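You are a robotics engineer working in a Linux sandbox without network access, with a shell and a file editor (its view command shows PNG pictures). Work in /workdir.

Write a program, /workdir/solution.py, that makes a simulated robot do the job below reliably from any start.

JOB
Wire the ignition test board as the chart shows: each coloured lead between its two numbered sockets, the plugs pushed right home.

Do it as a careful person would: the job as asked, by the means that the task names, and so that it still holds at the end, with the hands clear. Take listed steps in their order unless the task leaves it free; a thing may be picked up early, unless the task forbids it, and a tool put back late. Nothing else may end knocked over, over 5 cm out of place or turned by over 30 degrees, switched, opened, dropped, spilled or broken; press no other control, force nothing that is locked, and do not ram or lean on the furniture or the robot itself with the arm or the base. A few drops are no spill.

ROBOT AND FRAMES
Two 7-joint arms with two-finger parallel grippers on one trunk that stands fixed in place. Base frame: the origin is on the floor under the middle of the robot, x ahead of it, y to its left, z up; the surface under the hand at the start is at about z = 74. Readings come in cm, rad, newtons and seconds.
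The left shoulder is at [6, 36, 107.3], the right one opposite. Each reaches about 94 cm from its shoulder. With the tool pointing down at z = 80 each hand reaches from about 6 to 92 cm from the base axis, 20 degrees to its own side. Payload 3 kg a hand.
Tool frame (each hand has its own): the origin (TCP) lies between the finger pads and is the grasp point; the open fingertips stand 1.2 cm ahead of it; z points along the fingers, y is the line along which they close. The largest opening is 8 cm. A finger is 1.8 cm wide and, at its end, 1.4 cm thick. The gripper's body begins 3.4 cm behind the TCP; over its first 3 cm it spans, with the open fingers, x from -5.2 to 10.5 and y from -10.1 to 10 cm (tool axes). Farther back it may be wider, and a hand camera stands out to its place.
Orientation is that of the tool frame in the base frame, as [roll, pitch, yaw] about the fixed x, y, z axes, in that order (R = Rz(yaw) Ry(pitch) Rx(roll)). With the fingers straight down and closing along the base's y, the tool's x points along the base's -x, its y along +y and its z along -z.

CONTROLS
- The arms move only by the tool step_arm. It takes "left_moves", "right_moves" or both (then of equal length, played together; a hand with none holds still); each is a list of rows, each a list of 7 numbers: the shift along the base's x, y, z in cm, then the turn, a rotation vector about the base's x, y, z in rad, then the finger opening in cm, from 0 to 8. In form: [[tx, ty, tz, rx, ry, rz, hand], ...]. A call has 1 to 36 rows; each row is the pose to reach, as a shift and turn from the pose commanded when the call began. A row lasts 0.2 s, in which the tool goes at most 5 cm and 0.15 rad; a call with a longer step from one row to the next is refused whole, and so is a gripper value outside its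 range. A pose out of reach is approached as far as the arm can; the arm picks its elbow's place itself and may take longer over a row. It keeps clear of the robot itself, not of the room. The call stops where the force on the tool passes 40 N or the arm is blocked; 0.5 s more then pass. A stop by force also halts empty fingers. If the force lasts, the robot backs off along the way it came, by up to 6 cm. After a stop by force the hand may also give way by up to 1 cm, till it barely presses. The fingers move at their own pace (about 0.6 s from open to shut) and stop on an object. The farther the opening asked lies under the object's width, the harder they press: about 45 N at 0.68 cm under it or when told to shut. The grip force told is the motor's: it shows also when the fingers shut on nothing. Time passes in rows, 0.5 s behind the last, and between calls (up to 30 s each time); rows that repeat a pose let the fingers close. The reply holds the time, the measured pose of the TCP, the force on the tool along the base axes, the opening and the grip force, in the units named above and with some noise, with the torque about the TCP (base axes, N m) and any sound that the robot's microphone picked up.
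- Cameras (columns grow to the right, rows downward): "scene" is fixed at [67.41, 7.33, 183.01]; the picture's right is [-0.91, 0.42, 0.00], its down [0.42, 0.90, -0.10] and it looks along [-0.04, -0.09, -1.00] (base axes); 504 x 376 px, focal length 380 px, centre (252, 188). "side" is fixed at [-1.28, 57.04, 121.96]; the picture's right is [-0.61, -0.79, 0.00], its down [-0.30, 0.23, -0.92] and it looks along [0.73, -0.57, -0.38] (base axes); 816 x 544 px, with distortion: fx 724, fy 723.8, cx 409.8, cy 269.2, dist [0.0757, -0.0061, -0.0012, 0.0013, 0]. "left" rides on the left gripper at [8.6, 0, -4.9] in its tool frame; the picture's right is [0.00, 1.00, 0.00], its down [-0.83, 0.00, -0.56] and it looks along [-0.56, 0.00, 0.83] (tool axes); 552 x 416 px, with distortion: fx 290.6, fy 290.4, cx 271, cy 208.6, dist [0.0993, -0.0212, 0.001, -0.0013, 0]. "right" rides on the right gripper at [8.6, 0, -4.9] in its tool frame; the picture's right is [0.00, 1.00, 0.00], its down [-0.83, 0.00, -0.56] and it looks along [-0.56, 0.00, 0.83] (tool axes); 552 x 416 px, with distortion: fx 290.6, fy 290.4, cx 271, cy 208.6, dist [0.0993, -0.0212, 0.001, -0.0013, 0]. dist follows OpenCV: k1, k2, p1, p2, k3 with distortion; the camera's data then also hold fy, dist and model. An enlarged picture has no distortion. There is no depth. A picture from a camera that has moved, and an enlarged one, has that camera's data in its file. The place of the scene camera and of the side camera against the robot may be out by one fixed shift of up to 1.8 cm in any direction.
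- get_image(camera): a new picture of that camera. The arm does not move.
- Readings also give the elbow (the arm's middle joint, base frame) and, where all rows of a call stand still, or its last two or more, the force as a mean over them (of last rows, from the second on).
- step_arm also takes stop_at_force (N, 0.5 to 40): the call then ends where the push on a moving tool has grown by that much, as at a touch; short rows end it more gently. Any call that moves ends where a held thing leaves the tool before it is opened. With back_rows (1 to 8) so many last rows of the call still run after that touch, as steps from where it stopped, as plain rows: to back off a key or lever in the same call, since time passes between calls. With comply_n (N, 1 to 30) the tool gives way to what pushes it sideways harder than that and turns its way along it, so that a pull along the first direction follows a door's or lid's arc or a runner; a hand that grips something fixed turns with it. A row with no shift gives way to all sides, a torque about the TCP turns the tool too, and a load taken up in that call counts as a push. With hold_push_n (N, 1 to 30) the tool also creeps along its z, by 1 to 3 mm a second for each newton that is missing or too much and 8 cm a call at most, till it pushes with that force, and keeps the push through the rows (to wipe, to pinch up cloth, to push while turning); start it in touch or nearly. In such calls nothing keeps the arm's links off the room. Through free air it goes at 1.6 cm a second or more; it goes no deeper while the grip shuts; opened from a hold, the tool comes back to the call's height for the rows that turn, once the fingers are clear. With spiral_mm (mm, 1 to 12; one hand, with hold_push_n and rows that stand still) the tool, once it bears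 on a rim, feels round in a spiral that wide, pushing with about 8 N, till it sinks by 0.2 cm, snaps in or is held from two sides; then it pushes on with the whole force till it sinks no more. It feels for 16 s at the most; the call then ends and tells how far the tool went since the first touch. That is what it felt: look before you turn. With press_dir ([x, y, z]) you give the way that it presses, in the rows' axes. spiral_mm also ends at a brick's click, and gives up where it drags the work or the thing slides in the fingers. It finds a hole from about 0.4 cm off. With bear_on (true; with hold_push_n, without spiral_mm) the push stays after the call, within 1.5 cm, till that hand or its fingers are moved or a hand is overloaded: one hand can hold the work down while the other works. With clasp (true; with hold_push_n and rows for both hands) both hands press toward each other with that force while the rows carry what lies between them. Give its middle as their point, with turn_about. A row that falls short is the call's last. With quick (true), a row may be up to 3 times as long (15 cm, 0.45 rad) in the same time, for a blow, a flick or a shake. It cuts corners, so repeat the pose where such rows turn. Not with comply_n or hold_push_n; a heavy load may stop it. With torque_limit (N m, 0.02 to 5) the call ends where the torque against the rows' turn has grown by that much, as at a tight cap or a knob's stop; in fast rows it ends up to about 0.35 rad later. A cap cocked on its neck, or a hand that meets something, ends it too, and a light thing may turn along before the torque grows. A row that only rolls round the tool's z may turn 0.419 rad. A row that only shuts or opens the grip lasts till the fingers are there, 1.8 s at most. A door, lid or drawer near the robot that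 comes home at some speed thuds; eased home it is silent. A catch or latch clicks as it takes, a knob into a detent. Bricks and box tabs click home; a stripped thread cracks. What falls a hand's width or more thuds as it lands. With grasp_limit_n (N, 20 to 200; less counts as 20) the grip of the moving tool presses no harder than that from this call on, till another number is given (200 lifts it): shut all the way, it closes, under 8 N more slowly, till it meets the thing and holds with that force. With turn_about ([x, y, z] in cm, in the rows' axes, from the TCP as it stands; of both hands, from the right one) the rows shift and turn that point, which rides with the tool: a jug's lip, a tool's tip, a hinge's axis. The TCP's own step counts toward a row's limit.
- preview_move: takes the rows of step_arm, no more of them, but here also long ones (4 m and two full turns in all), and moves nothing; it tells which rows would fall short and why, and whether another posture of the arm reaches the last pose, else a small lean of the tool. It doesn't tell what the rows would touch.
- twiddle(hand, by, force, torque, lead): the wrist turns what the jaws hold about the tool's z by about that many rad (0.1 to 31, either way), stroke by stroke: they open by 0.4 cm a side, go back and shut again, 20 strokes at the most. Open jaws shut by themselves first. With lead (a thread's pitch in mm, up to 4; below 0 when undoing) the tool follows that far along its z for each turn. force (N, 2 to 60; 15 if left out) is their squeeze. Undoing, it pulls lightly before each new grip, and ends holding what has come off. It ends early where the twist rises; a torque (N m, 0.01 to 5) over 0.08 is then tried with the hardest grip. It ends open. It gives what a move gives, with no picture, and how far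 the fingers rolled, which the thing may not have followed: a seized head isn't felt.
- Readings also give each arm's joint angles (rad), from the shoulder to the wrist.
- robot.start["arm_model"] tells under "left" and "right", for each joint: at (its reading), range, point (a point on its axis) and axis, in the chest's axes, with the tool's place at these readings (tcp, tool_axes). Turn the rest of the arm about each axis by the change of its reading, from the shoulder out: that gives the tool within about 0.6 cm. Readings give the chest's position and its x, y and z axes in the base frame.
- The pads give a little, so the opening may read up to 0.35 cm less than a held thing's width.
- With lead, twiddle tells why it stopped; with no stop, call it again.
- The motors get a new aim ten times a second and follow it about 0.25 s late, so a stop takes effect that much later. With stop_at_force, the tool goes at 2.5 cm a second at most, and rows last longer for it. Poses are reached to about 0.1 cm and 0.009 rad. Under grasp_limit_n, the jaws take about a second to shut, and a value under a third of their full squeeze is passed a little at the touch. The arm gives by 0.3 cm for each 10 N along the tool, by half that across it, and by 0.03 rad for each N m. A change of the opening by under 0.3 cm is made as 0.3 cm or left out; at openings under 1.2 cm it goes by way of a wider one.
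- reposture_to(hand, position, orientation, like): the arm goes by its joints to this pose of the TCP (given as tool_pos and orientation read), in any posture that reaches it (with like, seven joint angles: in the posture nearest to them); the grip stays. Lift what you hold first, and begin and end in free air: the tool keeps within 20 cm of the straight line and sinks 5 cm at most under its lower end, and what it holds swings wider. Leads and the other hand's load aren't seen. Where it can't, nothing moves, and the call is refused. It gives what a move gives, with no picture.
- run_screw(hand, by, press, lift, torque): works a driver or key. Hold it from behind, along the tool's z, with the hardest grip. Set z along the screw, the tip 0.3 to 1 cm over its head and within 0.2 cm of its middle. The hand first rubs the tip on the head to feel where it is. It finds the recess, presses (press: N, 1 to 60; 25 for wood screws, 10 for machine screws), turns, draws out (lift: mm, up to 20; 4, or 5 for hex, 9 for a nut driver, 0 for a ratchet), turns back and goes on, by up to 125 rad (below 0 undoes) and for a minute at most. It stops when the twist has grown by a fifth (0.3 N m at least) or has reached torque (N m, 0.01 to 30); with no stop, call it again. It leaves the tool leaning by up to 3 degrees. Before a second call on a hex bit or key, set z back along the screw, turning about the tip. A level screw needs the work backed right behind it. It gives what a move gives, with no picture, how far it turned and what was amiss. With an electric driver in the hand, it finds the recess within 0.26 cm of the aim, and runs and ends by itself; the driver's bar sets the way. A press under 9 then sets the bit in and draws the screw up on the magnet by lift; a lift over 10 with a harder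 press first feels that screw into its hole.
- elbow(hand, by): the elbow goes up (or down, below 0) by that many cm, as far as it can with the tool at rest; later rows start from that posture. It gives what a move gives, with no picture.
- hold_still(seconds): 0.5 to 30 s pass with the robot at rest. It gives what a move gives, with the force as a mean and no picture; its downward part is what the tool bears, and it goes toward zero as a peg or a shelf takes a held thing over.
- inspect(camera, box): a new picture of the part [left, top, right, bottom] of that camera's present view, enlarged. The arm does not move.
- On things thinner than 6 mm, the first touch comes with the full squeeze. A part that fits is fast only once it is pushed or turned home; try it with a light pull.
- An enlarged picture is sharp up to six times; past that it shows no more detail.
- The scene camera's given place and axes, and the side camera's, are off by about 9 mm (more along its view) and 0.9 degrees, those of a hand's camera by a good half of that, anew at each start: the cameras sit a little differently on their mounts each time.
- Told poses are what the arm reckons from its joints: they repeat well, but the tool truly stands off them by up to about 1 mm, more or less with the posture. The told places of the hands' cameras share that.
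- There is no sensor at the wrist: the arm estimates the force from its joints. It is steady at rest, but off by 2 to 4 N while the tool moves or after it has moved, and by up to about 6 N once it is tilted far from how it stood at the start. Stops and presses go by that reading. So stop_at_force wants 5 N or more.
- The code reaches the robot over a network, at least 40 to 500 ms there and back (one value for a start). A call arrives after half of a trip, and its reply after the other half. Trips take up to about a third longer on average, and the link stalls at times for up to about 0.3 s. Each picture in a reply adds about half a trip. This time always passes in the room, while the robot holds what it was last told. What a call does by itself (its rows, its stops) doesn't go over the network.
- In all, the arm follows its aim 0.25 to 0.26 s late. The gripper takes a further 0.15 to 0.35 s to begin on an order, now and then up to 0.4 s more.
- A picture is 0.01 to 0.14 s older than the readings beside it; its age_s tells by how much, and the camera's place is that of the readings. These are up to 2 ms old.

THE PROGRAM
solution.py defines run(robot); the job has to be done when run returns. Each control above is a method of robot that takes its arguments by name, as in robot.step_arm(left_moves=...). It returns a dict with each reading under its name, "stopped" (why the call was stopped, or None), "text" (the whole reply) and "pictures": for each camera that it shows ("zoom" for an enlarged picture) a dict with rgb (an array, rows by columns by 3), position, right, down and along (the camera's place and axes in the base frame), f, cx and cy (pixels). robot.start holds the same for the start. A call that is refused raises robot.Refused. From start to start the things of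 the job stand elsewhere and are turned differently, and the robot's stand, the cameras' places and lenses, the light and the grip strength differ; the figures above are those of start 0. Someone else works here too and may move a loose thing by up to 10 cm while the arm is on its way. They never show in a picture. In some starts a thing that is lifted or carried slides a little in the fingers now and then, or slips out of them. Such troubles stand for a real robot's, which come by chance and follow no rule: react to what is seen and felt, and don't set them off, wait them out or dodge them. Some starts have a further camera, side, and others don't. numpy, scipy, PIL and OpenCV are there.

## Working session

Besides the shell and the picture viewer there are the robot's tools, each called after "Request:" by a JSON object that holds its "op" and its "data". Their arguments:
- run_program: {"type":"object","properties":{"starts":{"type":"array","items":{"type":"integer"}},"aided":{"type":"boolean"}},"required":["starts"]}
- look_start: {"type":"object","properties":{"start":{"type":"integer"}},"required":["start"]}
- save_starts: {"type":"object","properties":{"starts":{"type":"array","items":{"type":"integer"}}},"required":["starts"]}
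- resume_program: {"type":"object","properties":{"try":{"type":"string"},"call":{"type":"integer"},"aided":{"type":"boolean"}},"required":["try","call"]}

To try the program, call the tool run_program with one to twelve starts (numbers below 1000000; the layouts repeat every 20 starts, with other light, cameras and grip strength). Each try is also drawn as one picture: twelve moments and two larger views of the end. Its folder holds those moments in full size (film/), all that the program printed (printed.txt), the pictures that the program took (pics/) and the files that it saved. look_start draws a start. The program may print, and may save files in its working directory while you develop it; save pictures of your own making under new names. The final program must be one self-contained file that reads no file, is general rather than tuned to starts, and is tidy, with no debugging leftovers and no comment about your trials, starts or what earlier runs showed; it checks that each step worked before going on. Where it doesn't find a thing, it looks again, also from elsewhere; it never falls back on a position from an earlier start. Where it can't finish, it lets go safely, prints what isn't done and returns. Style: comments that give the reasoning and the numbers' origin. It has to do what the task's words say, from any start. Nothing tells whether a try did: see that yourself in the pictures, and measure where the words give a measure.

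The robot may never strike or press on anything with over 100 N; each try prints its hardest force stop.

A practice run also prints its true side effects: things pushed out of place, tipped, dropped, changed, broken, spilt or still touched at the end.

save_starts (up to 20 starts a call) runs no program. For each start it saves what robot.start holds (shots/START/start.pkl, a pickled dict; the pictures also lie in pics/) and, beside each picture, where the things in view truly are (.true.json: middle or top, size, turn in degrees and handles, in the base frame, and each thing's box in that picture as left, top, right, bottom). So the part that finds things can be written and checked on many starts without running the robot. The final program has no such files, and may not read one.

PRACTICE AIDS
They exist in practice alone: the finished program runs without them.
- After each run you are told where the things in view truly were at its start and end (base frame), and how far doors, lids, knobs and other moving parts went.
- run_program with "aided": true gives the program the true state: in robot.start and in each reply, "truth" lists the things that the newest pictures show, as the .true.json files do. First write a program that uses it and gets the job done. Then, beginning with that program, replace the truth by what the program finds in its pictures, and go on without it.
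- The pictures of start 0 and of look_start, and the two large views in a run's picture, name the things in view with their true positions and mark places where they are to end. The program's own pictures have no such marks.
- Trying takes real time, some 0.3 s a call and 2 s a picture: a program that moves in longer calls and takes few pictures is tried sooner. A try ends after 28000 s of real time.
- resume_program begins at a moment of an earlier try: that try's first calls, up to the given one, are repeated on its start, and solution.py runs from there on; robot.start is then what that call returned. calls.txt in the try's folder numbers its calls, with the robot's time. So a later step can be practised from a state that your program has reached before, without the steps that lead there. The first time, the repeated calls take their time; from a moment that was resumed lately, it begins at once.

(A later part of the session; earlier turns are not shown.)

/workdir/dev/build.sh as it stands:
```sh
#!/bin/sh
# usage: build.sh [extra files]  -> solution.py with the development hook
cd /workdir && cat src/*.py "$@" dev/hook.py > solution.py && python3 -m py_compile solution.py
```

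```bash
cd /workdir && cat src/e_find.py src/f_pick.py src/g_turn.py
```

```text
# ---------------------------------------------------------------- finding the leads

# A plug, measured in pictures. Lengths along its axis count from the body's middle.
BODY_RADIUS, BODY_HALF, PIN_RADIUS, PIN_LENGTH = 0.6, 1.3, 0.275, 0.95
TIP = BODY_HALF + PIN_LENGTH
CORD_RADIUS = 0.2


def outline_pairs(gap):
    """Points just inside and just outside a plug's outline, and each pair's weight.

    A point is (along the axis, sideways, onward in the picture, share of the bulge
    that an end shows when seen aslant).
    """
    pairs = []
    for side in (-1, 1):
        pairs += [((t, side * (BODY_RADIUS - gap), 0, 0), (t, side * (BODY_RADIUS + gap), 0, 0), 1)
                  for t in (-1.1, -0.55, 0, 0.55, 1.1)]
        pairs += [((BODY_HALF, side * 0.4, -gap, 0.45), (BODY_HALF, side * 0.4, gap, 0.45), 2.5),
                  ((-BODY_HALF, side * 0.45, gap, -0.3),
                   (-BODY_HALF, side * 0.58, -gap - 0.1, -0.3), 1.5),
                  ((-1.9, 0, 0, 0), (-2.1, side * (0.4 + gap), 0, 0), 1)]     # the boot
    pairs.append(((-2.7, 0, 0, 0), (TIP + 0.6, 0, 0, 0), 3))    # cord behind, none ahead
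    return [np.array(column, float) for column in zip(*pairs)]


def outline_match(view, colour, centres, axes, gap):
    """How well plugs at these places fit the patches of that colour, up to 1; NaN if hidden."""
    ray = unit(centres - view.camera.origin)
    facing = dot(ray, axes)[:, None]
    onward = unit(axes - facing * ray)
    basis = np.stack([axes, unit(np.cross(axes, ray)), onward, abs(facing) * onward], axis=1)
    inner, outer, weights = outline_pairs(gap)
    inside, outside = (view.sample(view.tints[colour], centres[:, None] + points @ basis)
                       for points in (inner, outer))
    shown = np.isfinite(inside - outside) @ weights
    return np.where(shown > 0.75 * weights.sum(),
                    np.nan_to_num(inside - outside) @ weights / np.maximum(shown, 1), np.nan)


def agreed(matches):
    """Mean over the views; one that does not show the place counts as a fair match."""
    return np.nan_to_num(matches, nan=0.6).mean(axis=0) * np.isfinite(matches).any(axis=0)


class Plug:
    """A loose plug on the bench, fitted to several pictures.

    Its `state` is x, y, the heading of the pin, how far the pin dips (the cord may
    hold the boot up) and how far it is off the wood (it may lie on a cord).
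    """

    def __init__(self, bench, views, colour, state, steps):
        def place(states):
            x, y, yaw, dip, lift = states.T
            dip = np.radians(dip)
            z = bench.z + BODY_RADIUS * np.cos(dip) + BODY_HALF * abs(np.sin(dip)) + lift
            return (np.stack([x, y, z], axis=-1),
                    level(yaw) * np.cos(dip)[:, None] - UP * np.sin(dip)[:, None])

        def matches(states, gap):
            return np.array([outline_match(view, colour, *place(states), gap) for view in views])

        def score(states, gap):  # lying flat is likeliest
            return (agreed(matches(states, gap)) - 0.002 * abs(states[:, 3])
                    - 0.12 * abs(states[:, 4]) + np.minimum(states[:, 4], 0))

        state, _ = climb(lambda states: score(states, 0.25), state, steps, 1)
        self.state, _ = climb(lambda states: score(states, 0.14), state, np.divide(steps, 2), 3, 1)
        self.matches = matches(self.state[None], 0.22)[:, 0]
        self.match = agreed(self.matches)
        self.centre, self.axis = (value[0] for value in place(self.state[None]))


def scan(hand, bench, again=False):
    """Two pictures from above of the bench on the hand's side of the board."""
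    views = []
    for x, y, height in ((12, 31, 22), (7, 20, 21)) if again else ((7, 32, 19), (12, 25, 18)):
        pose = Frame(bench.beside(hand.side, x, y, height), tool_axes(-90 * hand.side, -28))
        hand.travel(pose, pose)
        if not views:
            hand.grip(8)    # only here, so that anything caught in the fingers falls on bare wood
            hand.raise_elbow()
        views.append(hand.look())
    return views


def bench_plan(bench, views, colour, height, step):
    """Points of a level plane over the bench, and how much all views show the colour there."""
    points = grid(np.arange(bench.wall - BENCH_DEPTH, bench.wall, step),
                  bench.chart.origin[1] + views[0].hand.side * np.arange(0, BENCH_HALF_WIDTH, step),
                  bench.z + height)
    seen = np.nan_to_num(np.fmin.reduce([view.sample(view.tints[colour], points) for view in views]))
    seen[seen > 0] *= bench.is_bare(points[seen > 0])
    return points, seen


def find_plugs(bench, views, colour):
    """The plugs of that colour that lie on the bench, the surest first."""
    step = 0.15
    points, seen = bench_plan(bench, views, colour, BODY_RADIUS, step)
    kernel = disc(BODY_RADIUS / step)
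    thick = cv2.filter2D(seen, -1, kernel / kernel.sum())   # a cord fills 0.4 of the disc
    offsets = np.array(list(itertools.product(*[np.arange(-3, 4) * 0.3] * 2, range(0, 360, 15))))
    plugs = []
    for _ in range(8):
        if thick.max() < 0.45:
            break
        spot = points.reshape(-1, 3)[thick.argmax()]
        thick[np.linalg.norm(points - spot, axis=-1) < 1.3] = 0
        centres = spot + offsets * (1, 1, 0)
        match = agreed([outline_match(view, colour, centres, level(offsets[:, 2]), 0.3)
                        for view in views])
        if match.max() > 0.3:
            best = match.argmax()
            plugs.append(Plug(bench, views, colour, (*centres[best, :2], offsets[best, 2], 0, 0),
                              (0.16, 0.16, 6, 12, 0.25)))
    found = []
    for plug in sorted(plugs, key=lambda plug: -plug.match):
        # A stretch of cord matches up to 0.64, a plug in one view 0.77 and in both over 0.85.
        if (plug.match > 0.66 and np.nanmin(plug.matches) > 0.3
                and all(np.linalg.norm(plug.centre - other.centre) > 1.1 for other in found)):
            found.append(plug)
    note("plugs", colour, [(p.state.round(2), p.matches.round(2)) for p in found], [float(p.match.round(2)) for p in plugs], true_plugs(colour))
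    return found


def find_cord(bench, views, colour, plugs):
    """Places where that colour's cord lies, each with its heading and its way to a plug.

    Shadows and other dark cords can look black, so only what joins a plug counts.
    With no plug in sight, the distance from the board stands in for that way.
    """
    points, seen = bench_plan(bench, views, colour, CORD_RADIUS, 0.2)
    places = points[seen > 0.5][::2]
    if not len(places):
        return []
    yaws = np.arange(0, 180, 15)
    line = places[:, None, None] + level(yaws)[:, None] * np.array([[-0.9], [0], [0.9]])
    across = 0.55 * level(yaws + 90)[:, None]
    ridges = []
    for view in views:
        middle, left, right = (view.sample(view.tints[colour], line + k * across) for k in (0, 1, -1))
        ridges.append((middle - np.maximum(left, right)).mean(axis=-1))
    ridges = agreed(ridges)
    sure = ridges.max(axis=1) > 0.5
    places, yaws = places[sure], yaws[ridges[sure].argmax(axis=1)]
    ways = abs(places[:, 1] - bench.board.origin[1]) - 25
    if plugs:
        nodes = np.vstack([plug.centre - 3 * plug.axis for plug in plugs] + [places])
        gaps = cdist(nodes, nodes)
        ways = dijkstra(gaps * (gaps < 1.6), indices=range(len(plugs)), min_only=True)[len(plugs):]
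    return [found for found in zip(places, yaws, ways) if np.isfinite(found[2])]

# ---------------------------------------------------------------- picking up

ROOM = 0.5          # cm that the hand keeps from fixed things
HANGING = 44.0      # cm over the bench; the far plug hangs 39 cm under the one that is held


def holds_plug(hand):
    return 0.9 < hand.width < 1.3   # the body reads 1.1, the pin 0.43 and the cord 0.22


def clutter(bench, views, pose, opening, inner):
    """How much is seen on the wood where the fingers land and close, from 0 to 1.

    The strip within `inner` of the middle belongs to what is to be gripped.
    """
    across = np.arange(inner, opening / 2 + 1.7, 0.15)
    patch = grid(np.arange(-0.9, 1, 0.3), np.concatenate([across, -across]))
    points = patch @ turn("z", yaw_and_lean(pose)[0]).T + (*pose.origin[:2], bench.z + 0.3)
    # What hangs in the air covers different spots in different views, and drops out.
    wood = np.max(np.nan_to_num([view.sample(view.tints["wood"], points) for view in views]), axis=0)
    return 1 - wood.mean()


def plug_grasp(hand, bench, views, plug, spare):
    """Cost, pose and opening of the best grasp from above that has room to spare, or None.

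    The camera is on the cord's side, so that the other hand can get at the pin. The
    fingers may come down askew: closing, they swing the plug into line.
    """
    options = []
    reach = hand.reach(plug.centre)
    for skew in (0, 10, -10, 20, -20, 30, -30, 40, -40):
        opening = 2.3 + 0.03 * abs(skew)
        # The tips stop 0.1 cm over the wood and so reach well below the plug's axis.
        middle = plug.centre - 0.15 * plug.axis
        pose = Frame((*middle[:2], bench.z + FINGERTIP + 0.12), tool_axes(plug.state[2] + skew))
        room = bench.clearance(bench.way_down(pose), opening)
        if room > spare and reach > NEAREST_REACH and hand.wrist_turn(pose) < 148:
            cost = (clutter(bench, views, pose, opening, 0.9 + 0.012 * abs(skew))
                    + abs(skew) / 250 + (skew / 70) ** 4
                    + 0.05 * max(0, 2 - room) + 0.02 * max(0, 38 - reach))
            options.append((cost, pose, opening))
    return min(options, key=lambda option: option[0], default=None)


def cord_beside(bench, view, plug, colour, opening):
    """Whether another lead's cord lies where the pads would pinch it against the plug."""
    for other in set(COLOURS) - {colour}:
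        inner = 0.8 if other == "black" else BODY_RADIUS    # the plug's shadow is black too
        across = np.arange(inner, opening / 2 + 0.3, 0.1)
        strips = grid(np.arange(-0.9, 1, 0.15), np.concatenate([across, -across]))
        points = strips @ turn("z", plug.state[2]).T + (*plug.centre[:2], bench.z + CORD_RADIUS)
        if np.nan_to_num(view.sample(view.tints[other], points)).mean(axis=0).max() > 0.55:
            return True
    return False


def reach_down(hand, bench, pose, opening):
    """Brings the open fingers to just above a pose on the bench."""
    way = bench.way_down(pose)
    hand.travel(*way[:-1], way[-2], opening=opening)


def close_at(hand, pose, press=0.0):
    """The last bit down, feeling for anything under the fingers, and the grip."""
    hand.move(pose.shifted(1.6 * UP))
    if (hand.feel(pose.shifted(-press * UP), force=8 if press else 14, step=0.3 if press else 0.5)
            and hand.pose.origin[2] > pose.origin[2] + 0.55):
        raise Trouble("something is under the fingers")
    hand.grip(0)


def pick_plug(hand, bench, views, colour, plug):
    """Lifts a plug off the bench; returns the place of its tip in the tool frame."""
    _, pose, opening = plug_grasp(hand, bench, views, plug, ROOM)
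    reach_down(hand, bench, pose, opening + 1.5)
    # The close look sharpens the fit, and shows whether the plug is still there.
    views = views + [hand.look()]
    plug = Plug(bench, views, colour, plug.state, (0.1, 0.1, 3, 8, 0.15))
    note("close", plug.state, plug.matches, plug.centre, true_plugs(colour))
    grasp = plug_grasp(hand, bench, views, plug, ROOM / 2)
    if not plug.matches[-1] > 0.5 or grasp is None:
        raise Trouble(f"the {colour} plug is not where it was seen")
    cost, pose, opening = grasp
    if cord_beside(bench, views[-1], plug, colour, opening):
        pose.origin[2] = bench.z + FINGERTIP + 2 * CORD_RADIUS  # the tips pass over it
    hand.travel(pose.shifted(3.5 * UP), opening=opening)
    close_at(hand, pose)
    note("picked", cost, hand.width, hand.pose.origin, hand.force)
    if not holds_plug(hand):
        raise Trouble(f"the fingers missed the {colour} plug")
    hand.travel(*bench.way_down(pose)[-2:0:-1], speed=CARRY)
    return np.array([-TIP - 0.15, 0, pose.origin[2] - bench.z - BODY_RADIUS])


def cord_grasp(hand, bench, views, colour, plugs):
    """Pose and opening for taking a loose lead by its cord, or None."""
    options = []
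    for place, yaw, from_plug in find_cord(bench, views, colour, plugs)[::2]:
        # A cord has no front and back, and bends into line. Leaning gets nearer the wall.
        for skew, lean in itertools.product((0, 20, -20, 40, -40, 55, -55), (0, 10, 18)):
            # For each degree of lean, the pad's lower corner goes 0.012 cm down and 0.02 cm back.
            way = wrap(2 * (yaw + skew)) / 2
            pose = Frame(place + (1.1 + 0.012 * lean) * UP + 0.02 * lean * level(way),
                         tool_axes(way, lean))
            # Held in the middle (18 cm from the boots), the lead would land plug on plug.
            cost = (skew / 30) ** 2 + (lean / 7) ** 2 + max(3 - from_plug, 0, from_plug - 13)
            options.append((cost, pose, 3.0 + (skew / 35) ** 2))
    best = (np.inf, None)
    for cost, pose, opening in sorted(options, key=lambda option: option[0]):
        if cost > best[0]:
            break
        if (bench.clearance([pose], opening) > ROOM
                and bench.clearance(bench.way_down(pose), opening) > ROOM):
            cost += 25 * clutter(bench, views, pose, opening, opening / 2 - 0.4)
            best = min(best, (cost, (pose, opening)), key=lambda option: option[0])
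    note("cord grasp", best[0], best[1] and (bench.wall - best[1][0].origin[0], best[1][1]))
    return best[1]


def lay_out(hand, bench, views, colour, plugs):
    """Takes a lead that lies badly by its cord and lays it out in the open."""
    grasp = cord_grasp(hand, bench, views, colour, plugs)
    if grasp is None:
        raise Trouble(f"the {colour} lead cannot be got at")
    pose, opening = grasp
    reach_down(hand, bench, pose, opening)
    close_at(hand, pose, press=0.4)     # the tips have to be on the wood for so thin a thing
    note("cord", pose.origin, yaw_and_lean(pose), hand.pose.origin[2], hand.width, hand.force)
    if not 0.1 < hand.width < 0.6:
        raise Trouble(f"the fingers missed the {colour} cord")
    # Half a lead is 23 cm long. Once a plug touches, the hand comes down on an arc, so
    # that the plug falls over with its pin toward the board.
    high, *arc = (Frame(bench.beside(hand.side, 10, y, height), tool_axes(0))
                  for y, height in ((28, 27), (28, 23), (34, 18), (40, 10), (44, 1.8)))
    hand.travel(*bench.way_down(pose)[-2::-1], high, *[high] * 4, speed=CARRY)
    hand.move(*arc, speed=1.5)
    hand.grip(3.0)
    hand.move(hand.pose.shifted(16 * UP))


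def landing_place(hand, bench, views, colour):
    """Where a lead's far plug can wait, away from the board and the edges, and how littered it is."""
    def cost(x):
        points = bench.beside(hand.side, x, 40, 0.3) + grid(np.arange(-4, 4.1, 0.25), np.arange(-6, 6.1, 0.25))
        free = [view.sample(view.tints["wood"] + view.tints[colour], points) for view in views]
        return 1 - np.minimum(np.nan_to_num(np.fmax.reduce(free), nan=1), 1).mean() + 0.008 * abs(x - 11)

    x = min(np.arange(6, 14.1, 0.5), key=cost)
    note("landing", x, cost(x))
    return bench.beside(hand.side, x, 42, 0), cost(x)


def land_far_end(hand, bench, landing, over):
    """Trails the hanging far plug onto `landing` on the way to the pose `over`.

    The cord arches out of the fingers and hangs 4 cm from them, on the side away from
    the camera. Drawn out straight, it has no slack that could roll the plug about.
    """
    yaw, lean = yaw_and_lean(over)
    # Facing the robot, the hand would have to be under the sill; it turns on its way down.
    yaw = np.clip(wrap(yaw, hand.easiest_yaw(over.origin)), -90, 90)
    high = Frame(landing - 4 * level(yaw) + HANGING * UP, tool_axes(yaw, lean))
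    high.origin[0] = min(high.origin[0], bench.farthest_x)
    upright = Frame((hand.pose.origin + high.origin) / 2, tool_axes(45 * hand.side, -10))
    hand.travel(upright, *[high] * 10, speed=2.0)   # the pause lets the swing die
    if not holds_plug(hand):
        raise Trouble("the plug slipped out")
    hand.travel(over, speed=1.5)

# ---------------------------------------------------------------- turning the plug

# A plug comes off the bench crosswise in the fingers, and the hand is too bulky to
# push it in that way. So the other hand holds it by the pin while the first takes it
# again from behind. The two pairs of pads close at right angles to each other, which
# puts the plug in line with the fingers however it lay or slid before.
SLANT = 12          # degrees toward the camera, so that the body does not hide the pin
TIP_AHEAD = turn("y", SLANT) @ (0, 0, 2.7) + (0, 0, 0.25)


def waiting_pose(helper, bench):
    """The helper's fingers point across the bench and close vertically."""
    axes = tool_axes(90 * helper.side, -90) @ turn("z", 90 * helper.side)
    return Frame((46, bench.beside(helper.side, 0, 34, 0)[1], bench.z + 30), axes)


def meeting_place(hand, bench, anchor):
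    """Where the pin's tip is handed over: just beside the board, over the bench's middle.

    A lead that is not plugged in yet hangs free, as slack would push its far end away.
    """
    if anchor is None:
        place = bench.beside(hand.side, 12, 20, HANGING)
    else:
        place = bench.beside(hand.side, 9, min(20, (anchor - bench.board.origin)[1] * hand.side + 13), 22)
    # The helper's wrist is 21 cm behind its fingers and reaches 69 cm with ease.
    _, y, z = place - (0, 21 * hand.side, 0) - hand.other.shoulder
    reach = SHOULDER[0] + np.sqrt(max(69 ** 2 - y * y - z * z, 34 ** 2))
    place[0] = min(place[0], reach, bench.farthest_x - 0.5)
    return place


def over_the_cords(pose, helper, bench):
    """A pose a little back along the helper's fingers, and high enough to cross the board."""
    return pose.shifted((0, 5 * helper.side, max(0, bench.z + 29 - pose.origin[2])))


def withdraw(helper, bench):
    """The helper lets go, backs off along its fingers, and waits."""
    waiting = waiting_pose(helper, bench)
    if helper.distance_to(waiting) > 1:
        helper.grip(3.6)
        back = helper.pose.shifted((0, 3 * helper.side, 0))
        helper.move(back, over_the_cords(back, helper, bench), waiting)


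def take_pin(helper, tip, inward):
    """The helper grips the pin, and tells where its tip really is.

    The width shows if the fingers came too far or not far enough.
    """
    axes = helper.pose.axes
    shift = 0.0
    for _ in range(4):
        # This leaves the fingertips 0.15 cm short of the body.
        pose = Frame(tip + (shift + 0.45) * inward, axes)
        helper.move(pose, pose, opening=3.6, speed=1.5)
        width = helper.grip(0)
        note("pin", width, helper.force, helper.other.force, helper.other.width)
        if 0.33 < width < 0.6:
            return tip + shift * inward
        helper.grip(3.6)
        shift += 0.35 if width >= 0.6 else -0.5
        if shift < -0.55:   # any nearer, and the hands would meet
            break
    raise Trouble("the other hand did not get the pin")


def turn_plug(hand, bench, held_tip, anchor):
    """Takes the plug again so that it points along the fingers."""
    helper, side = hand.other, hand.side
    tip, inward = meeting_place(hand, bench, anchor), np.array([0.0, -side, 0.0])
    offering = Frame.placing(held_tip, tip, tool_axes(-90 * side))
    rise = hand.pose.shifted((offering.origin - hand.pose.origin) * (1, 0, 0.6))
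    hand.travel(rise, offering, offering, speed=CARRY)
    hand.raise_elbow()
    near = Frame(tip + 3.5 * inward, waiting_pose(helper, bench).axes)
    helper.raise_elbow()
    helper.move(over_the_cords(near, helper, bench), near, opening=3.6)
    if not holds_plug(hand):
        raise Trouble("the plug slipped out")
    helper.zoom(tip - 2 * inward, 7); note("meet", tip, true_plugs(COLOUR))
    tip = take_pin(helper, tip, inward)
    hand.grip(3.0)
    # Up and out, half a roll to bring the camera on top, and in from behind.
    out = tip - 6 * inward + 5 * UP
    behind = Frame.placing(TIP_AHEAD, tip, tool_axes(90 * side, SLANT - 90))
    hand.move(offering.shifted(2.5 * UP),
              *[Frame(out, tool_axes(-90 * side, 45) @ turn("z", -roll * side))
                for roll in (0, 90, 180)], opening=5.0)
    hand.move(Frame(tip - 3.4 * inward + 0.6 * UP, tool_axes(90 * side, -60)), behind, behind)
    hand.grip(0)
    note("regripped", hand.width, hand.force, helper.force, hand.distance_to(behind))
    withdraw(helper, bench)
    if not holds_plug(hand):
        raise Trouble("the plug could not be taken from behind")
```

```bash
cd /workdir && cat src/h_insert.py src/i_main.py dev/hook.py
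```

```text
# ---------------------------------------------------------------- plugging in

ASIDE = 0.8     # cm beside the hole where the pin first touches down


def standing_outline():
    """Points on the outline of a plug's front end, with the outward normal and a weight.

    A point is (along the axis from the tip, sideways, toward the camera) and a normal
    is (sideways, down the plug). The pin's flat end has a radius of 0.15 cm.
    """
    points = [((length, radius * np.sin(a), radius * np.cos(a)), (0.5 * np.sin(a), np.cos(a)), 1.2)
              for length, radius, count in ((0, 0.15, 7), (PIN_LENGTH, BODY_RADIUS - 0.03, 11))
              for a in np.radians(np.linspace(-65, 65, count))]
    for side in (-1, 1):
        points += [((0.055, side * 0.21, 0.05), (side, 1), 2)]
        points += [((t, side * PIN_RADIUS, 0), (side, 0), 1) for t in (0.25, 0.35, 0.45, 0.55)]
        points += [((t, side * BODY_RADIUS, 0), (side, 0), 1) for t in (1.15, 1.3, 1.45, 1.6)]
    places, normals, weights = (np.array(column, float) for column in zip(*points))
    return places, unit(normals), weights


class StandingPlug:
    """Fits the outline of a held plug to the edges in a close picture of a socket block."""

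    def __init__(self, view, near):
        self.view, self.near = view, near
        self.image = np.log(cv2.GaussianBlur(view.rgb, (0, 0), 1.5) + 20)
        self.toward = level(heading(view.camera.origin - near))
        self.sideways = np.cross(UP, self.toward)
        self.down = np.cross(self.sideways, unit(view.camera.origin - near))

    def score(self, tips, tilts, gap, body_only=False):
        """Edge strength along the outline, from 0 to 1; a tilt leans it from the camera."""
        places, normals, weights = standing_outline()
        weights = weights * (places[:, 0] >= PIN_LENGTH * body_only)
        cos, sin = (f(np.radians(tilts))[:, None] for f in (np.cos, np.sin))
        basis = np.stack([cos * UP - sin * self.toward, self.sideways + 0 * cos,
                          cos * self.toward + sin * UP], axis=1)
        points = tips[:, None] + places @ basis
        across = gap * normals @ np.array([self.sideways, self.down])
        outside, inside = (self.view.sample(self.image, points + k * across) for k in (1, -1))
        step = np.linalg.norm(np.nan_to_num(outside - inside), axis=-1)
        return step / (step + 0.25) @ weights / weights.sum()

    def on_block(self):
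        """Tip, tilt and score of a plug that stands on the block, where its height is known."""
        def tips(trials):
            return self.near + trials[..., :2] @ np.array([self.toward, self.sideways])

        def score(trials, gap):
            return self.score(tips(trials), trials[:, 2], gap) - 0.002 * abs(trials[:, 2])

        best, _ = climb(lambda trials: score(trials, 0.035), (0, 0, 0), (0.09, 0.03, 2.5), 1, 14)
        best, value = climb(lambda trials: score(trials, 0.02), best, (0.04, 0.015, 1.5), 3)
        return tips(best), best[2], value

    def depth_in_hole(self):
        """How deep the pin is in the hole at `near`, from where the body's rim is seen."""
        def score(trials):
            return self.score(self.near + trials @ np.array([-UP, self.sideways]),
                              np.zeros(len(trials)), 0.025, body_only=True)

        best, value = climb(score, (0.5, 0), (0.03, 0.006), 2, reach=21)
        return best[0], value


def way_off(hand, pose):
    """Poses that take the open fingers off a seated plug.

    Its cord bends away from the camera and may lie over a pad, where a straight lift
    would hook it. So the fingers back out toward the camera's side.
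    """
    back = -level(yaw_and_lean(pose)[0])
    return [hand.eased(pose.shifted(out * back + up * UP))
            for out, up in ((1.3, 0.8), (2.6, 2.5), (3.2, 12))]


def stances(hand, bench, socket, lean, tip, far_end):
    """The poses from which the hand can fill a socket and see its hole, the best first.

    In each, the pin stands on the block beside the hole, clear of the printed number.
    """
    hole, options = bench.hole(socket), []
    for yaw in range(-180, 180, 10):
        axes = tool_axes(yaw, lean)
        home = Frame.placing(tip, hole - PIN_LENGTH * UP, axes)
        if hand.wrist_turn(home) > 128:     # the lean takes up the rest of its range
            continue
        way = way_off(hand, home)
        room_home = bench.clearance([home, *way], 1.9)
        # The cord leaves on the side away from the camera. Outward keeps it off the other
        # sockets, and more than a quarter turn to its far end winds it round a finger.
        cost = (abs(wrap(yaw - 35 * hand.side)) / 90
                + max(0, abs(wrap(yaw - heading(far_end - hole))) - 80) / 60
                + 2 * max(0, hand.cramp(home) - 0.5) + 2 * max(map(hand.cramp, way)))
        # Beyond the hole is second best, as the pin then stands close to it in the picture.
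        for aside, worse in ((axes[:, 1], 0), (-axes[:, 1], 0), (level(yaw), 1.5)):
            onto_number = max(0, -aside @ bench.board.axes[:, 0])
            if onto_number < 0.4 and room_home > 0.15:
                beside = Frame.placing(tip, hole + ASIDE * aside, axes)
                sight = np.linspace(hole, beside.to_base(CAMERA), 20)[3:]
                room = min(room_home, bench.clearance([beside], 1.2), bench.distance(sight).min())
                if room > 0.15:
                    options.append((cost + worse - min(room, 0.9) + 0.3 * onto_number, yaw, beside))
    options.sort(key=lambda option: option[0])
    note("yaws", socket, lean, [(float(round(c, 2)), y) for c, y, _ in options[:4]], len(options))
    if not options:
        raise Trouble(f"there is no room at socket {socket} with the plug held like this")
    return [(yaw, beside) for _, yaw, beside in options]


def close_view(hand, hole):
    return hand.zoom(hole + 0.7 * UP, 4.0)


def body_colour(view, tip):
    """The colour of the plug in the fingers, from the side that faces the camera."""
    toward = level(heading(view.camera.origin - tip))
    patch = tip + 0.5 * toward + grid(np.linspace(-0.3, 0.3, 7), np.linspace(1.2, 2.0, 7)) @ np.array(
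        [np.cross(UP, toward), UP, UP])
    hues, light = hue_maps(np.nanmedian(view.sample(view.rgb, patch), axis=(0, 1)) / view.hand.cream)
    note("body", {k: round(float(v), 2) for k, v in hues.items() if v > 0}, light)
    best = max(HUES, key=hues.get)
    return best if hues[best] > 0.5 else "white" if light > -1.4 else "black"


def push_home(hand, hole, mouth):
    """Pushes the pin in from the pose that has it in the hole's mouth; True if it is home."""
    for force in (25, 33):  # a plug snaps in at under 20 N
        hand.feel(Frame((*hand.pose.origin[:2], mouth.origin[2] - 3.0), mouth.axes),
                  force=force, step=0.25)
        snapped, travel = hand.heard("snap"), mouth.origin[2] - hand.pose.origin[2]
        depth, score = StandingPlug(close_view(hand, hole), hole).depth_in_hole()
        note("push", snapped, hand.pose.origin - mouth.origin, depth, score, hand.force, hand.width, true_plugs(COLOUR))
        if travel > 0.75 and (snapped or depth > PIN_LENGTH - 0.08 and score > 0.5):
            return True
        if min(travel, depth) < 0.55:   # any less, and it would fall over when let go
            return False
        # It is jammed askew or has slid in the fingers; a new grip cures both.
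        hand.grip(1.7)
        again = Frame.placing(TIP_AHEAD, hole - depth * UP, mouth.axes)
        again.origin[:2] = mouth.origin[:2]
        hand.move(again, again)
        hand.grip(0)
        mouth = again.shifted(depth * UP)
    return False


def leave_plug(hand):
    """Lets go of a seated plug; False if something tugged at the fingers on the way out."""
    hand.grip(1.9)
    *low, top = way_off(hand, hand.pose)
    caught = hand.feel(*low, force=8)   # a plug takes 8 N or more to pull out
    for opening in (3.0, 4.5):
        if not hand.feel(top, force=6):
            break
        caught = True
        if hand.pose.origin[2] > low[-1].origin[2] - 0.5:   # over the neighbours by now
            hand.grip(opening)
    hand.move(top, top.shifted(4 * UP), speed=1.5)
    if caught: note("CAUGHT", top.origin)
    return not caught


def take_seated(hand, pose):
    """Shuts the fingers on a seated plug, coming in the way they leave; True if they have it."""
    *low, top = way_off(hand, pose)
    hand.travel(top.shifted(5 * UP), top, opening=2.0)
    if not hand.feel(*low[::-1], pose, force=12):
        hand.grip(0)
    note("retaken", hand.width, hand.pose.origin - pose.origin, hand.force)
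    return holds_plug(hand)


def leave_home(hand):
    """Lets go of a seated plug, and pushes it again if a tug may have lifted it."""
    home = hand.pose
    if not leave_plug(hand) and not hand.heard_pop:
        if take_seated(hand, home):
            hand.feel(home.shifted(-2 * UP), force=25, step=0.25)
        leave_plug(hand)


def touch_down(hand, beside, way):
    """Goes that way with the plug, and on till its pin stands on the block."""
    hand.travel(*way, beside.shifted(1.2 * UP), beside.shifted(1.2 * UP), speed=CARRY)
    if not holds_plug(hand):
        raise Trouble("the plug slipped out")
    if not hand.feel(beside.shifted(-1.2 * UP), force=6, step=0.2):
        raise Trouble("the pin did not meet the block")


def find_hole(hand, hole, aim, search):
    """Pushes at the pose `aim`, and with `search` round it too; True once the plug is home."""
    # A hole takes a pin that is 0.2 cm off. Unseen, a pin is up to 0.35 cm off lengthwise
    # of the pads and half that across.
    offsets = [(0, 0), (0.3, 0), (-0.3, 0), (0, 0.25), (0, -0.25)][:5 if search else 1]
    for offset in offsets:
        mouth = aim.shifted(turn("z", yaw_and_lean(aim)[0]) @ (*offset, 0))
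        hand.move(mouth.shifted(0.4 * UP), mouth.shifted(0.4 * UP))
        hand.settle(mouth.shifted(0.4 * UP))
        if push_home(hand, hole, mouth):
            return True
        hand.move(mouth.shifted(0.6 * UP), speed=0.5)
    return False


def insert(hand, bench, socket, colour, far_end, hanging):
    """Feels for the block, looks how the pin stands to the hole, and pushes it home.

    `far_end` is where the lead's other plug is, or where it is to land if it is `hanging`.
    """
    hole, lean, tip = bench.hole(socket), SLANT, TIP_AHEAD
    failed, wrong_colour = [], 0    # the headings from which it did not work
    for attempt in range(6):
        yaw, beside = min(stances(hand, bench, socket, lean, tip, far_end),
                          key=lambda stance: sum(abs(stance[0] - other) < 25 for other in failed))
        way = [hand.eased(beside.shifted(height * UP)) for height in (13, 6)]
        if attempt == 0 and hanging:
            land_far_end(hand, bench, far_end, way.pop(0))
        elif attempt == 0:  # upright first, or the wrist would swing round toward the chart
            way.insert(0, Frame((hand.pose.origin + way[0].origin) / 2, tool_axes(45 * hand.side, -10)))
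        elif hand.distance_to(beside) > 3:
            way = [hand.eased(hand.pose.shifted(height * UP)) for height in (5, 12)] + way
        else:
            way = []
        try:
            touch_down(hand, beside, way)
        except OutOfReach:
            note("REACH", yaw)
            failed.append(yaw)
            continue
        touching, view = hand.pose, close_view(hand, hole)
        expected = touching.to_base(tip)
        near = np.array([*expected[:2], hole[2]])
        place, tilt, score = StandingPlug(view, near).on_block()
        seen = hole_middle(view, hole, 0.5)
        note("tip", None if seen is None else seen - hole, (place - expected) @ turn("z", yaw), expected[2] - hole[2], tilt, score, hand.width, true_plugs(COLOUR))
        hand.move(touching.shifted(0.45 * UP))
        # A good fit scores over 0.55. A touch far too high is on a cord or another plug.
        hidden, by_feel = score < 0.48, len(failed) >= 2
        if expected[2] - hole[2] > 0.9 or (hidden or seen is None) and not by_feel:
            failed.append(yaw)
            continue
        if hidden:
            place = near
        elif body_colour(view, place) != colour:
            wrong_colour += 1   # once, it may be another cord that crosses in front
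            if wrong_colour > 1:
                raise Trouble(f"the plug in the hand is not {colour}")
            failed.append(yaw)
            continue
        elif abs(tilt) > 3:     # more would jam the pin half way
            tip, lean = touching.to_local(place), lean + tilt
            if not -15 < lean < 25:
                raise Trouble("the plug has turned too far in the fingers")
            continue
        seen = hole if hidden or seen is None else seen
        if find_hole(hand, seen, Frame(touching.origin + seen - place, beside.axes), by_feel):
            bench.seated[socket] = Seat(hand, colour, seen)
            leave_home(hand)
            return
        failed.append(yaw)
    raise Trouble(f"the pin did not go into socket {socket}")


def unplug(hand, bench, socket, landing, attempt):
    """Draws a seated plug out and lifts its lead till that hangs free."""
    seat = bench.seated.pop(socket)
    try:
        options = stances(hand, bench, socket, SLANT, TIP_AHEAD, landing)
    finally:
        bench.seated[socket] = seat
    _, beside = options[3 * attempt % len(options)]     # a cord may bar one way in
    pose = Frame.placing(TIP_AHEAD, seat.hole - PIN_LENGTH * UP, beside.axes)
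    if take_seated(hand, pose) and not hand.feel(pose.shifted(2 * UP), force=28, step=0.25):
        del bench.seated[socket]
        hand.heard_pop = False
        hand.move(*[hand.eased(pose.shifted(height * UP)) for height in (6, HANGING - 2)], speed=2.0)
        return
    hand.heard_pop = True   # it may have been out already, so the sockets want a look
    if holds_plug(hand):
        hand.feel(pose.shifted(-2 * UP), force=25, step=0.25)
    leave_plug(hand)
    raise Trouble(f"the plug in socket {socket} could not be drawn out")


def check_sockets(hands, bench):
    """Looks at the board from above, and forgets the plugs that are no longer in."""
    views = []
    for hand in hands:
        for x, y in ((7, 32), (9, 14), (7, 5)):
            pose = Frame(bench.beside(hand.side, x, y, 25), tool_axes(-90 * hand.side, -20))
            hand.travel(pose, pose)
            if y > 20:
                hand.grip(8)    # anything caught in the fingers falls on bare wood
            else:
                views.append(hand.zoom(bench.beside(hand.side, 4, y - 3, SOCKET_HEIGHT), 26))
        hand.travel(hand.home())
        hand.heard_pop = False
    for socket, seat in list(bench.seated.items()):
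        hole, hue_seen, hole_seen = bench.hole(socket), [], False
        for view in views:
            body = view.sample(view.rgb, np.linspace(hole + 0.5 * UP, hole + 2.3 * UP, 7))
            if seat.colour in HUES and np.isfinite(body).all():
                hue_seen.append(hue_maps(body / view.hand.cream)[0][seat.colour].mean() > 0.3)
            middle = hole_middle(view, hole, 0.4)
            # A shaded plug can pass for a hole, but the ring round it is under half as bright
            # as the blocks, and that of a hole over two thirds.
            hole_seen |= middle is not None and view.sample(
                view.rgb, middle + 0.6 * AROUND).mean(axis=1).min() > 0.6 * view.hand.cream.mean()
        if hole_seen or hue_seen and not any(hue_seen):
            print(f"The {seat.colour} plug has come out of socket {socket}.")
            del bench.seated[socket]
    note("checked", sorted(bench.seated))

# ---------------------------------------------------------------- the job

def let_go(hand, bench):
    """After a step that failed: lays down a plug that the hand holds, and gets into free air."""
    if hand.opening == 0 and (not holds_plug(hand) or hand.pose.origin[2] < bench.z + 2.5):
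        hand.grip(hand.width + 1.2)
    if hand.pose.origin[2] < bench.z + 14:
        hand.move(*map(hand.eased, bench.way_down(hand.pose)[-2::-1]), speed=1.5)
    if abs(yaw_and_lean(hand.pose)[1]) > 30:    # upright first, to keep the wrist off the wall
        hand.travel(Frame(hand.pose.origin, tool_axes(45 * hand.side, -10)))
    if hand.opening == 0:
        pose = Frame(bench.beside(hand.side, 10, 32, 3.4), tool_axes(0))
        way = bench.way_down(pose)
        hand.travel(*way[:-1], speed=CARRY)
        hand.feel(pose, force=10)
        hand.grip(3.0)
        hand.move(*way[-2::-1])


def get_ready(hand, bench):
    """Both arms in a good posture, the helper waiting, and the seated plugs known."""
    helper = hand.other
    if hand.heard_pop or helper.heard_pop:
        helper.move(helper.home())
        check_sockets([hand, helper], bench)
    for arm in (hand, helper):
        arm.raise_elbow()
        arm.unwind(bench.beside(arm.side, 0, 34, 0)[1], limit=1.0)
    if helper.distance_to(waiting_pose(helper, bench)) > 1:
        helper.move(waiting_pose(helper, bench))


def take_plug(hand, bench, colour, filled, misses):
    """Gets a plug of the lead into the fingers, pointing along them, or lays the lead out.

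    Returns None in the second case, else the place of the lead's far end and whether
    that still hangs in the air.
    """
    for again in (False, True):
        views = scan(hand, bench, again)
        plugs = find_plugs(bench, views, colour)[:2 - len(filled)]
        if plugs:
            break
    grasps = sorted((grasp[0] - plug.match / 3, k) for k, plug in enumerate(plugs)
                    if (grasp := plug_grasp(hand, bench, views, plug, ROOM)))
    note("grasps", grasps, misses)
    landing, _ = landing_place(hand, bench, views, colour)
    if grasps and misses % 3 < 2:
        tip = pick_plug(hand, bench, views, colour, plugs[grasps[misses % len(grasps)][1]])
        hand.unwind(bench.beside(hand.side, 0, 30, 0)[1], limit=1.3)
        anchor = bench.hole(filled[0]) if filled else None
        turn_plug(hand, bench, tip, anchor)
        return (anchor, False) if filled else (landing, True)
    if filled:      # the loose end is out of reach, but its own cord can fetch it
        unplug(hand, bench, filled[0], landing, misses)
        return landing, True
    return lay_out(hand, bench, views, colour, plugs)


def wire_lead(hand, bench, colour, sockets):
    global COLOUR; COLOUR = colour
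    # The socket on the hand's own side first: the loose end then stays beside the board.
    sockets = sorted(sockets, key=lambda socket: -hand.side * SOCKETS[socket][1])
    misses = 0
    for _ in range(9):
        try:
            get_ready(hand, bench)
            filled = [socket for socket in sockets if socket in bench.seated]
            if filled == sockets:
                return
            far_end = take_plug(hand, bench, colour, filled, misses)
            misses = 0
            if far_end is not None:
                socket = next(socket for socket in sockets if socket not in bench.seated)
                insert(hand, bench, socket, colour, *far_end)
        except Trouble as trouble:
            print(f"{colour} lead: {trouble}")
            note("TROUBLE", hand.pose.origin, hand.width)
            misses += 1
            if hand.other.opening == 0 or abs(hand.other.pose.origin[1] - hand.pose.origin[1]) < 30:
                with contextlib.suppress(Trouble):
                    withdraw(hand.other, bench)
            with contextlib.suppress(Trouble):
                let_go(hand, bench)


def share_leads(hands, bench, wiring):
    """The unfinished leads of each hand.

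    The one that leaves the barest landing place comes first, as the others need that too.
    """
    todo = [colour for colour, sockets in wiring.items() if not set(sockets) <= set(bench.seated)]
    seen = {}
    for hand in hands:
        views = scan(hand, bench)
        hand.travel(hand.home())
        for colour in todo:
            plugs = find_plugs(bench, views, colour)[:2]
            holders = [seat.hand for seat in bench.seated.values() if seat.colour == colour]
            # Where no plug shows, the side with more of the cord wins.
            weight = (sum(plug.match for plug in plugs) + 10 * (hand in holders)
                      + 1e-4 * len(find_cord(bench, views, colour, [])) * (not plugs))
            if weight >= seen.get(colour, (0,))[0]:
                seen[colour] = weight, hand, landing_place(hand, bench, views, colour)[1]
    return {hand: sorted((colour for colour in todo if seen[colour][1] is hand),
                         key=lambda colour: seen[colour][2]) for hand in hands}


def wire_board(hands, bench, wiring):
    for _ in range(3):  # later rounds redo what a snagged cord has pulled out
        for hand, colours in share_leads(hands, bench, wiring).items():
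            note("share", hand.name, colours)
            for colour in colours:
                wire_lead(hand, bench, colour, wiring[colour])
            hand.other.move(hand.other.home())
            hand.travel(hand.home())
        check_sockets(hands, bench)
        if len(bench.seated) == len(SOCKETS):
            return
    raise Trouble(f"no plug in sockets {sorted(set(SOCKETS) - set(bench.seated))}")


def run(robot):
    hands = [Hand(robot, "left", 1), Hand(robot, "right", -1)]
    hands[0].other, hands[1].other = hands[1], hands[0]
    try:
        for hand in hands:
            hand.move(hand.pose.shifted((-5, 0, 0)), hand.home())
        board = survey_board(hands)
        chart, wiring = read_chart(hands, board)
        print("The chart says:", wiring)
        save_cal(board, hands, chart)
        wire_board(hands, Bench(board, chart, feel_bench(hands[0], board)), wiring)
        print("All twelve plugs are home.")
    except Trouble as trouble:
        print("Not done:", trouble)
        for hand in hands:
            with contextlib.suppress(Trouble):
                hand.grip(4.0)
                hand.move(hand.pose.shifted(max(0, 96 - hand.pose.origin[2]) * UP), hand.home())

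# ---- development only: records every reply, sends prints to a file
import sys as _sys, pickle as _pickle, time as _time, traceback as _tb, os as _os
np.set_printoptions(precision=3, suppress=True, linewidth=170)
class _Rec:
    def __init__(s, robot):
        s._r = robot; s.start = robot.start; s.Refused = robot.Refused; s.n = 0; s.f = open('rec.pkl', 'wb'); s.t = 0; s.truth = robot.start.get('truth')
        s.put('start', {}, robot.start)
    def put(s, name, kw, r):
        r = dict(r)
        if 'pictures' in r: r['pictures'] = {c: {k: v for k, v in p.items() if k != 'rgb'} for c, p in r['pictures'].items()}
        _pickle.dump((s.n, name, kw, r), s.f); s.f.flush()
    def __getattr__(s, name):
        def f(**kw):
            r = getattr(s._r, name)(**kw); s.n += 1; s.put(name, kw, r); s.t = r.get('t', s.t)
            if s.t > CAP: raise KeyboardInterrupt
            if r.get('pictures'): s.truth = r.get('truth')
            return r
        return f
REC = None; CAP = 1600
def note(*a):
    print(f'[{REC.n} {REC.t:.0f}s]' if REC else '', *[round(float(v), 3) if isinstance(v, (float, np.floating)) else v for v in a])
def true_plugs(colour):
    return [(t['centre'], t['tilt']) for t in (REC.truth or []) if t['name'] == colour + ' plug'] if REC else []
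def save_cal(board, hands, chart):
    _pickle.dump((board.origin, board.axes, {h.name: h.mount_error for h in hands}, {h.name: h.cream for h in hands}, chart.origin, chart.axes), open('cal.pkl', 'wb'))
_run = run
def run(robot):
    global REC
    out = _sys.stdout; _sys.stdout = open('my.txt', 'w', buffering=1); REC = _Rec(robot); t0 = _time.process_time()
    try: _run(REC)
    except KeyboardInterrupt: print('CAPPED'); print('CAPPED', file=out)
    except Exception:
        _tb.print_exc(file=_sys.stdout); print('CRASH', _tb.format_exc()[-300:], file=out)
    print('cpu', round(_time.process_time() - t0, 1)); _sys.stdout = out
```

```bash
cd /workdir && sh dev/build.sh && python3 -m pyflakes solution.py 2>/dev/null | head
```

```text
(no output)
```

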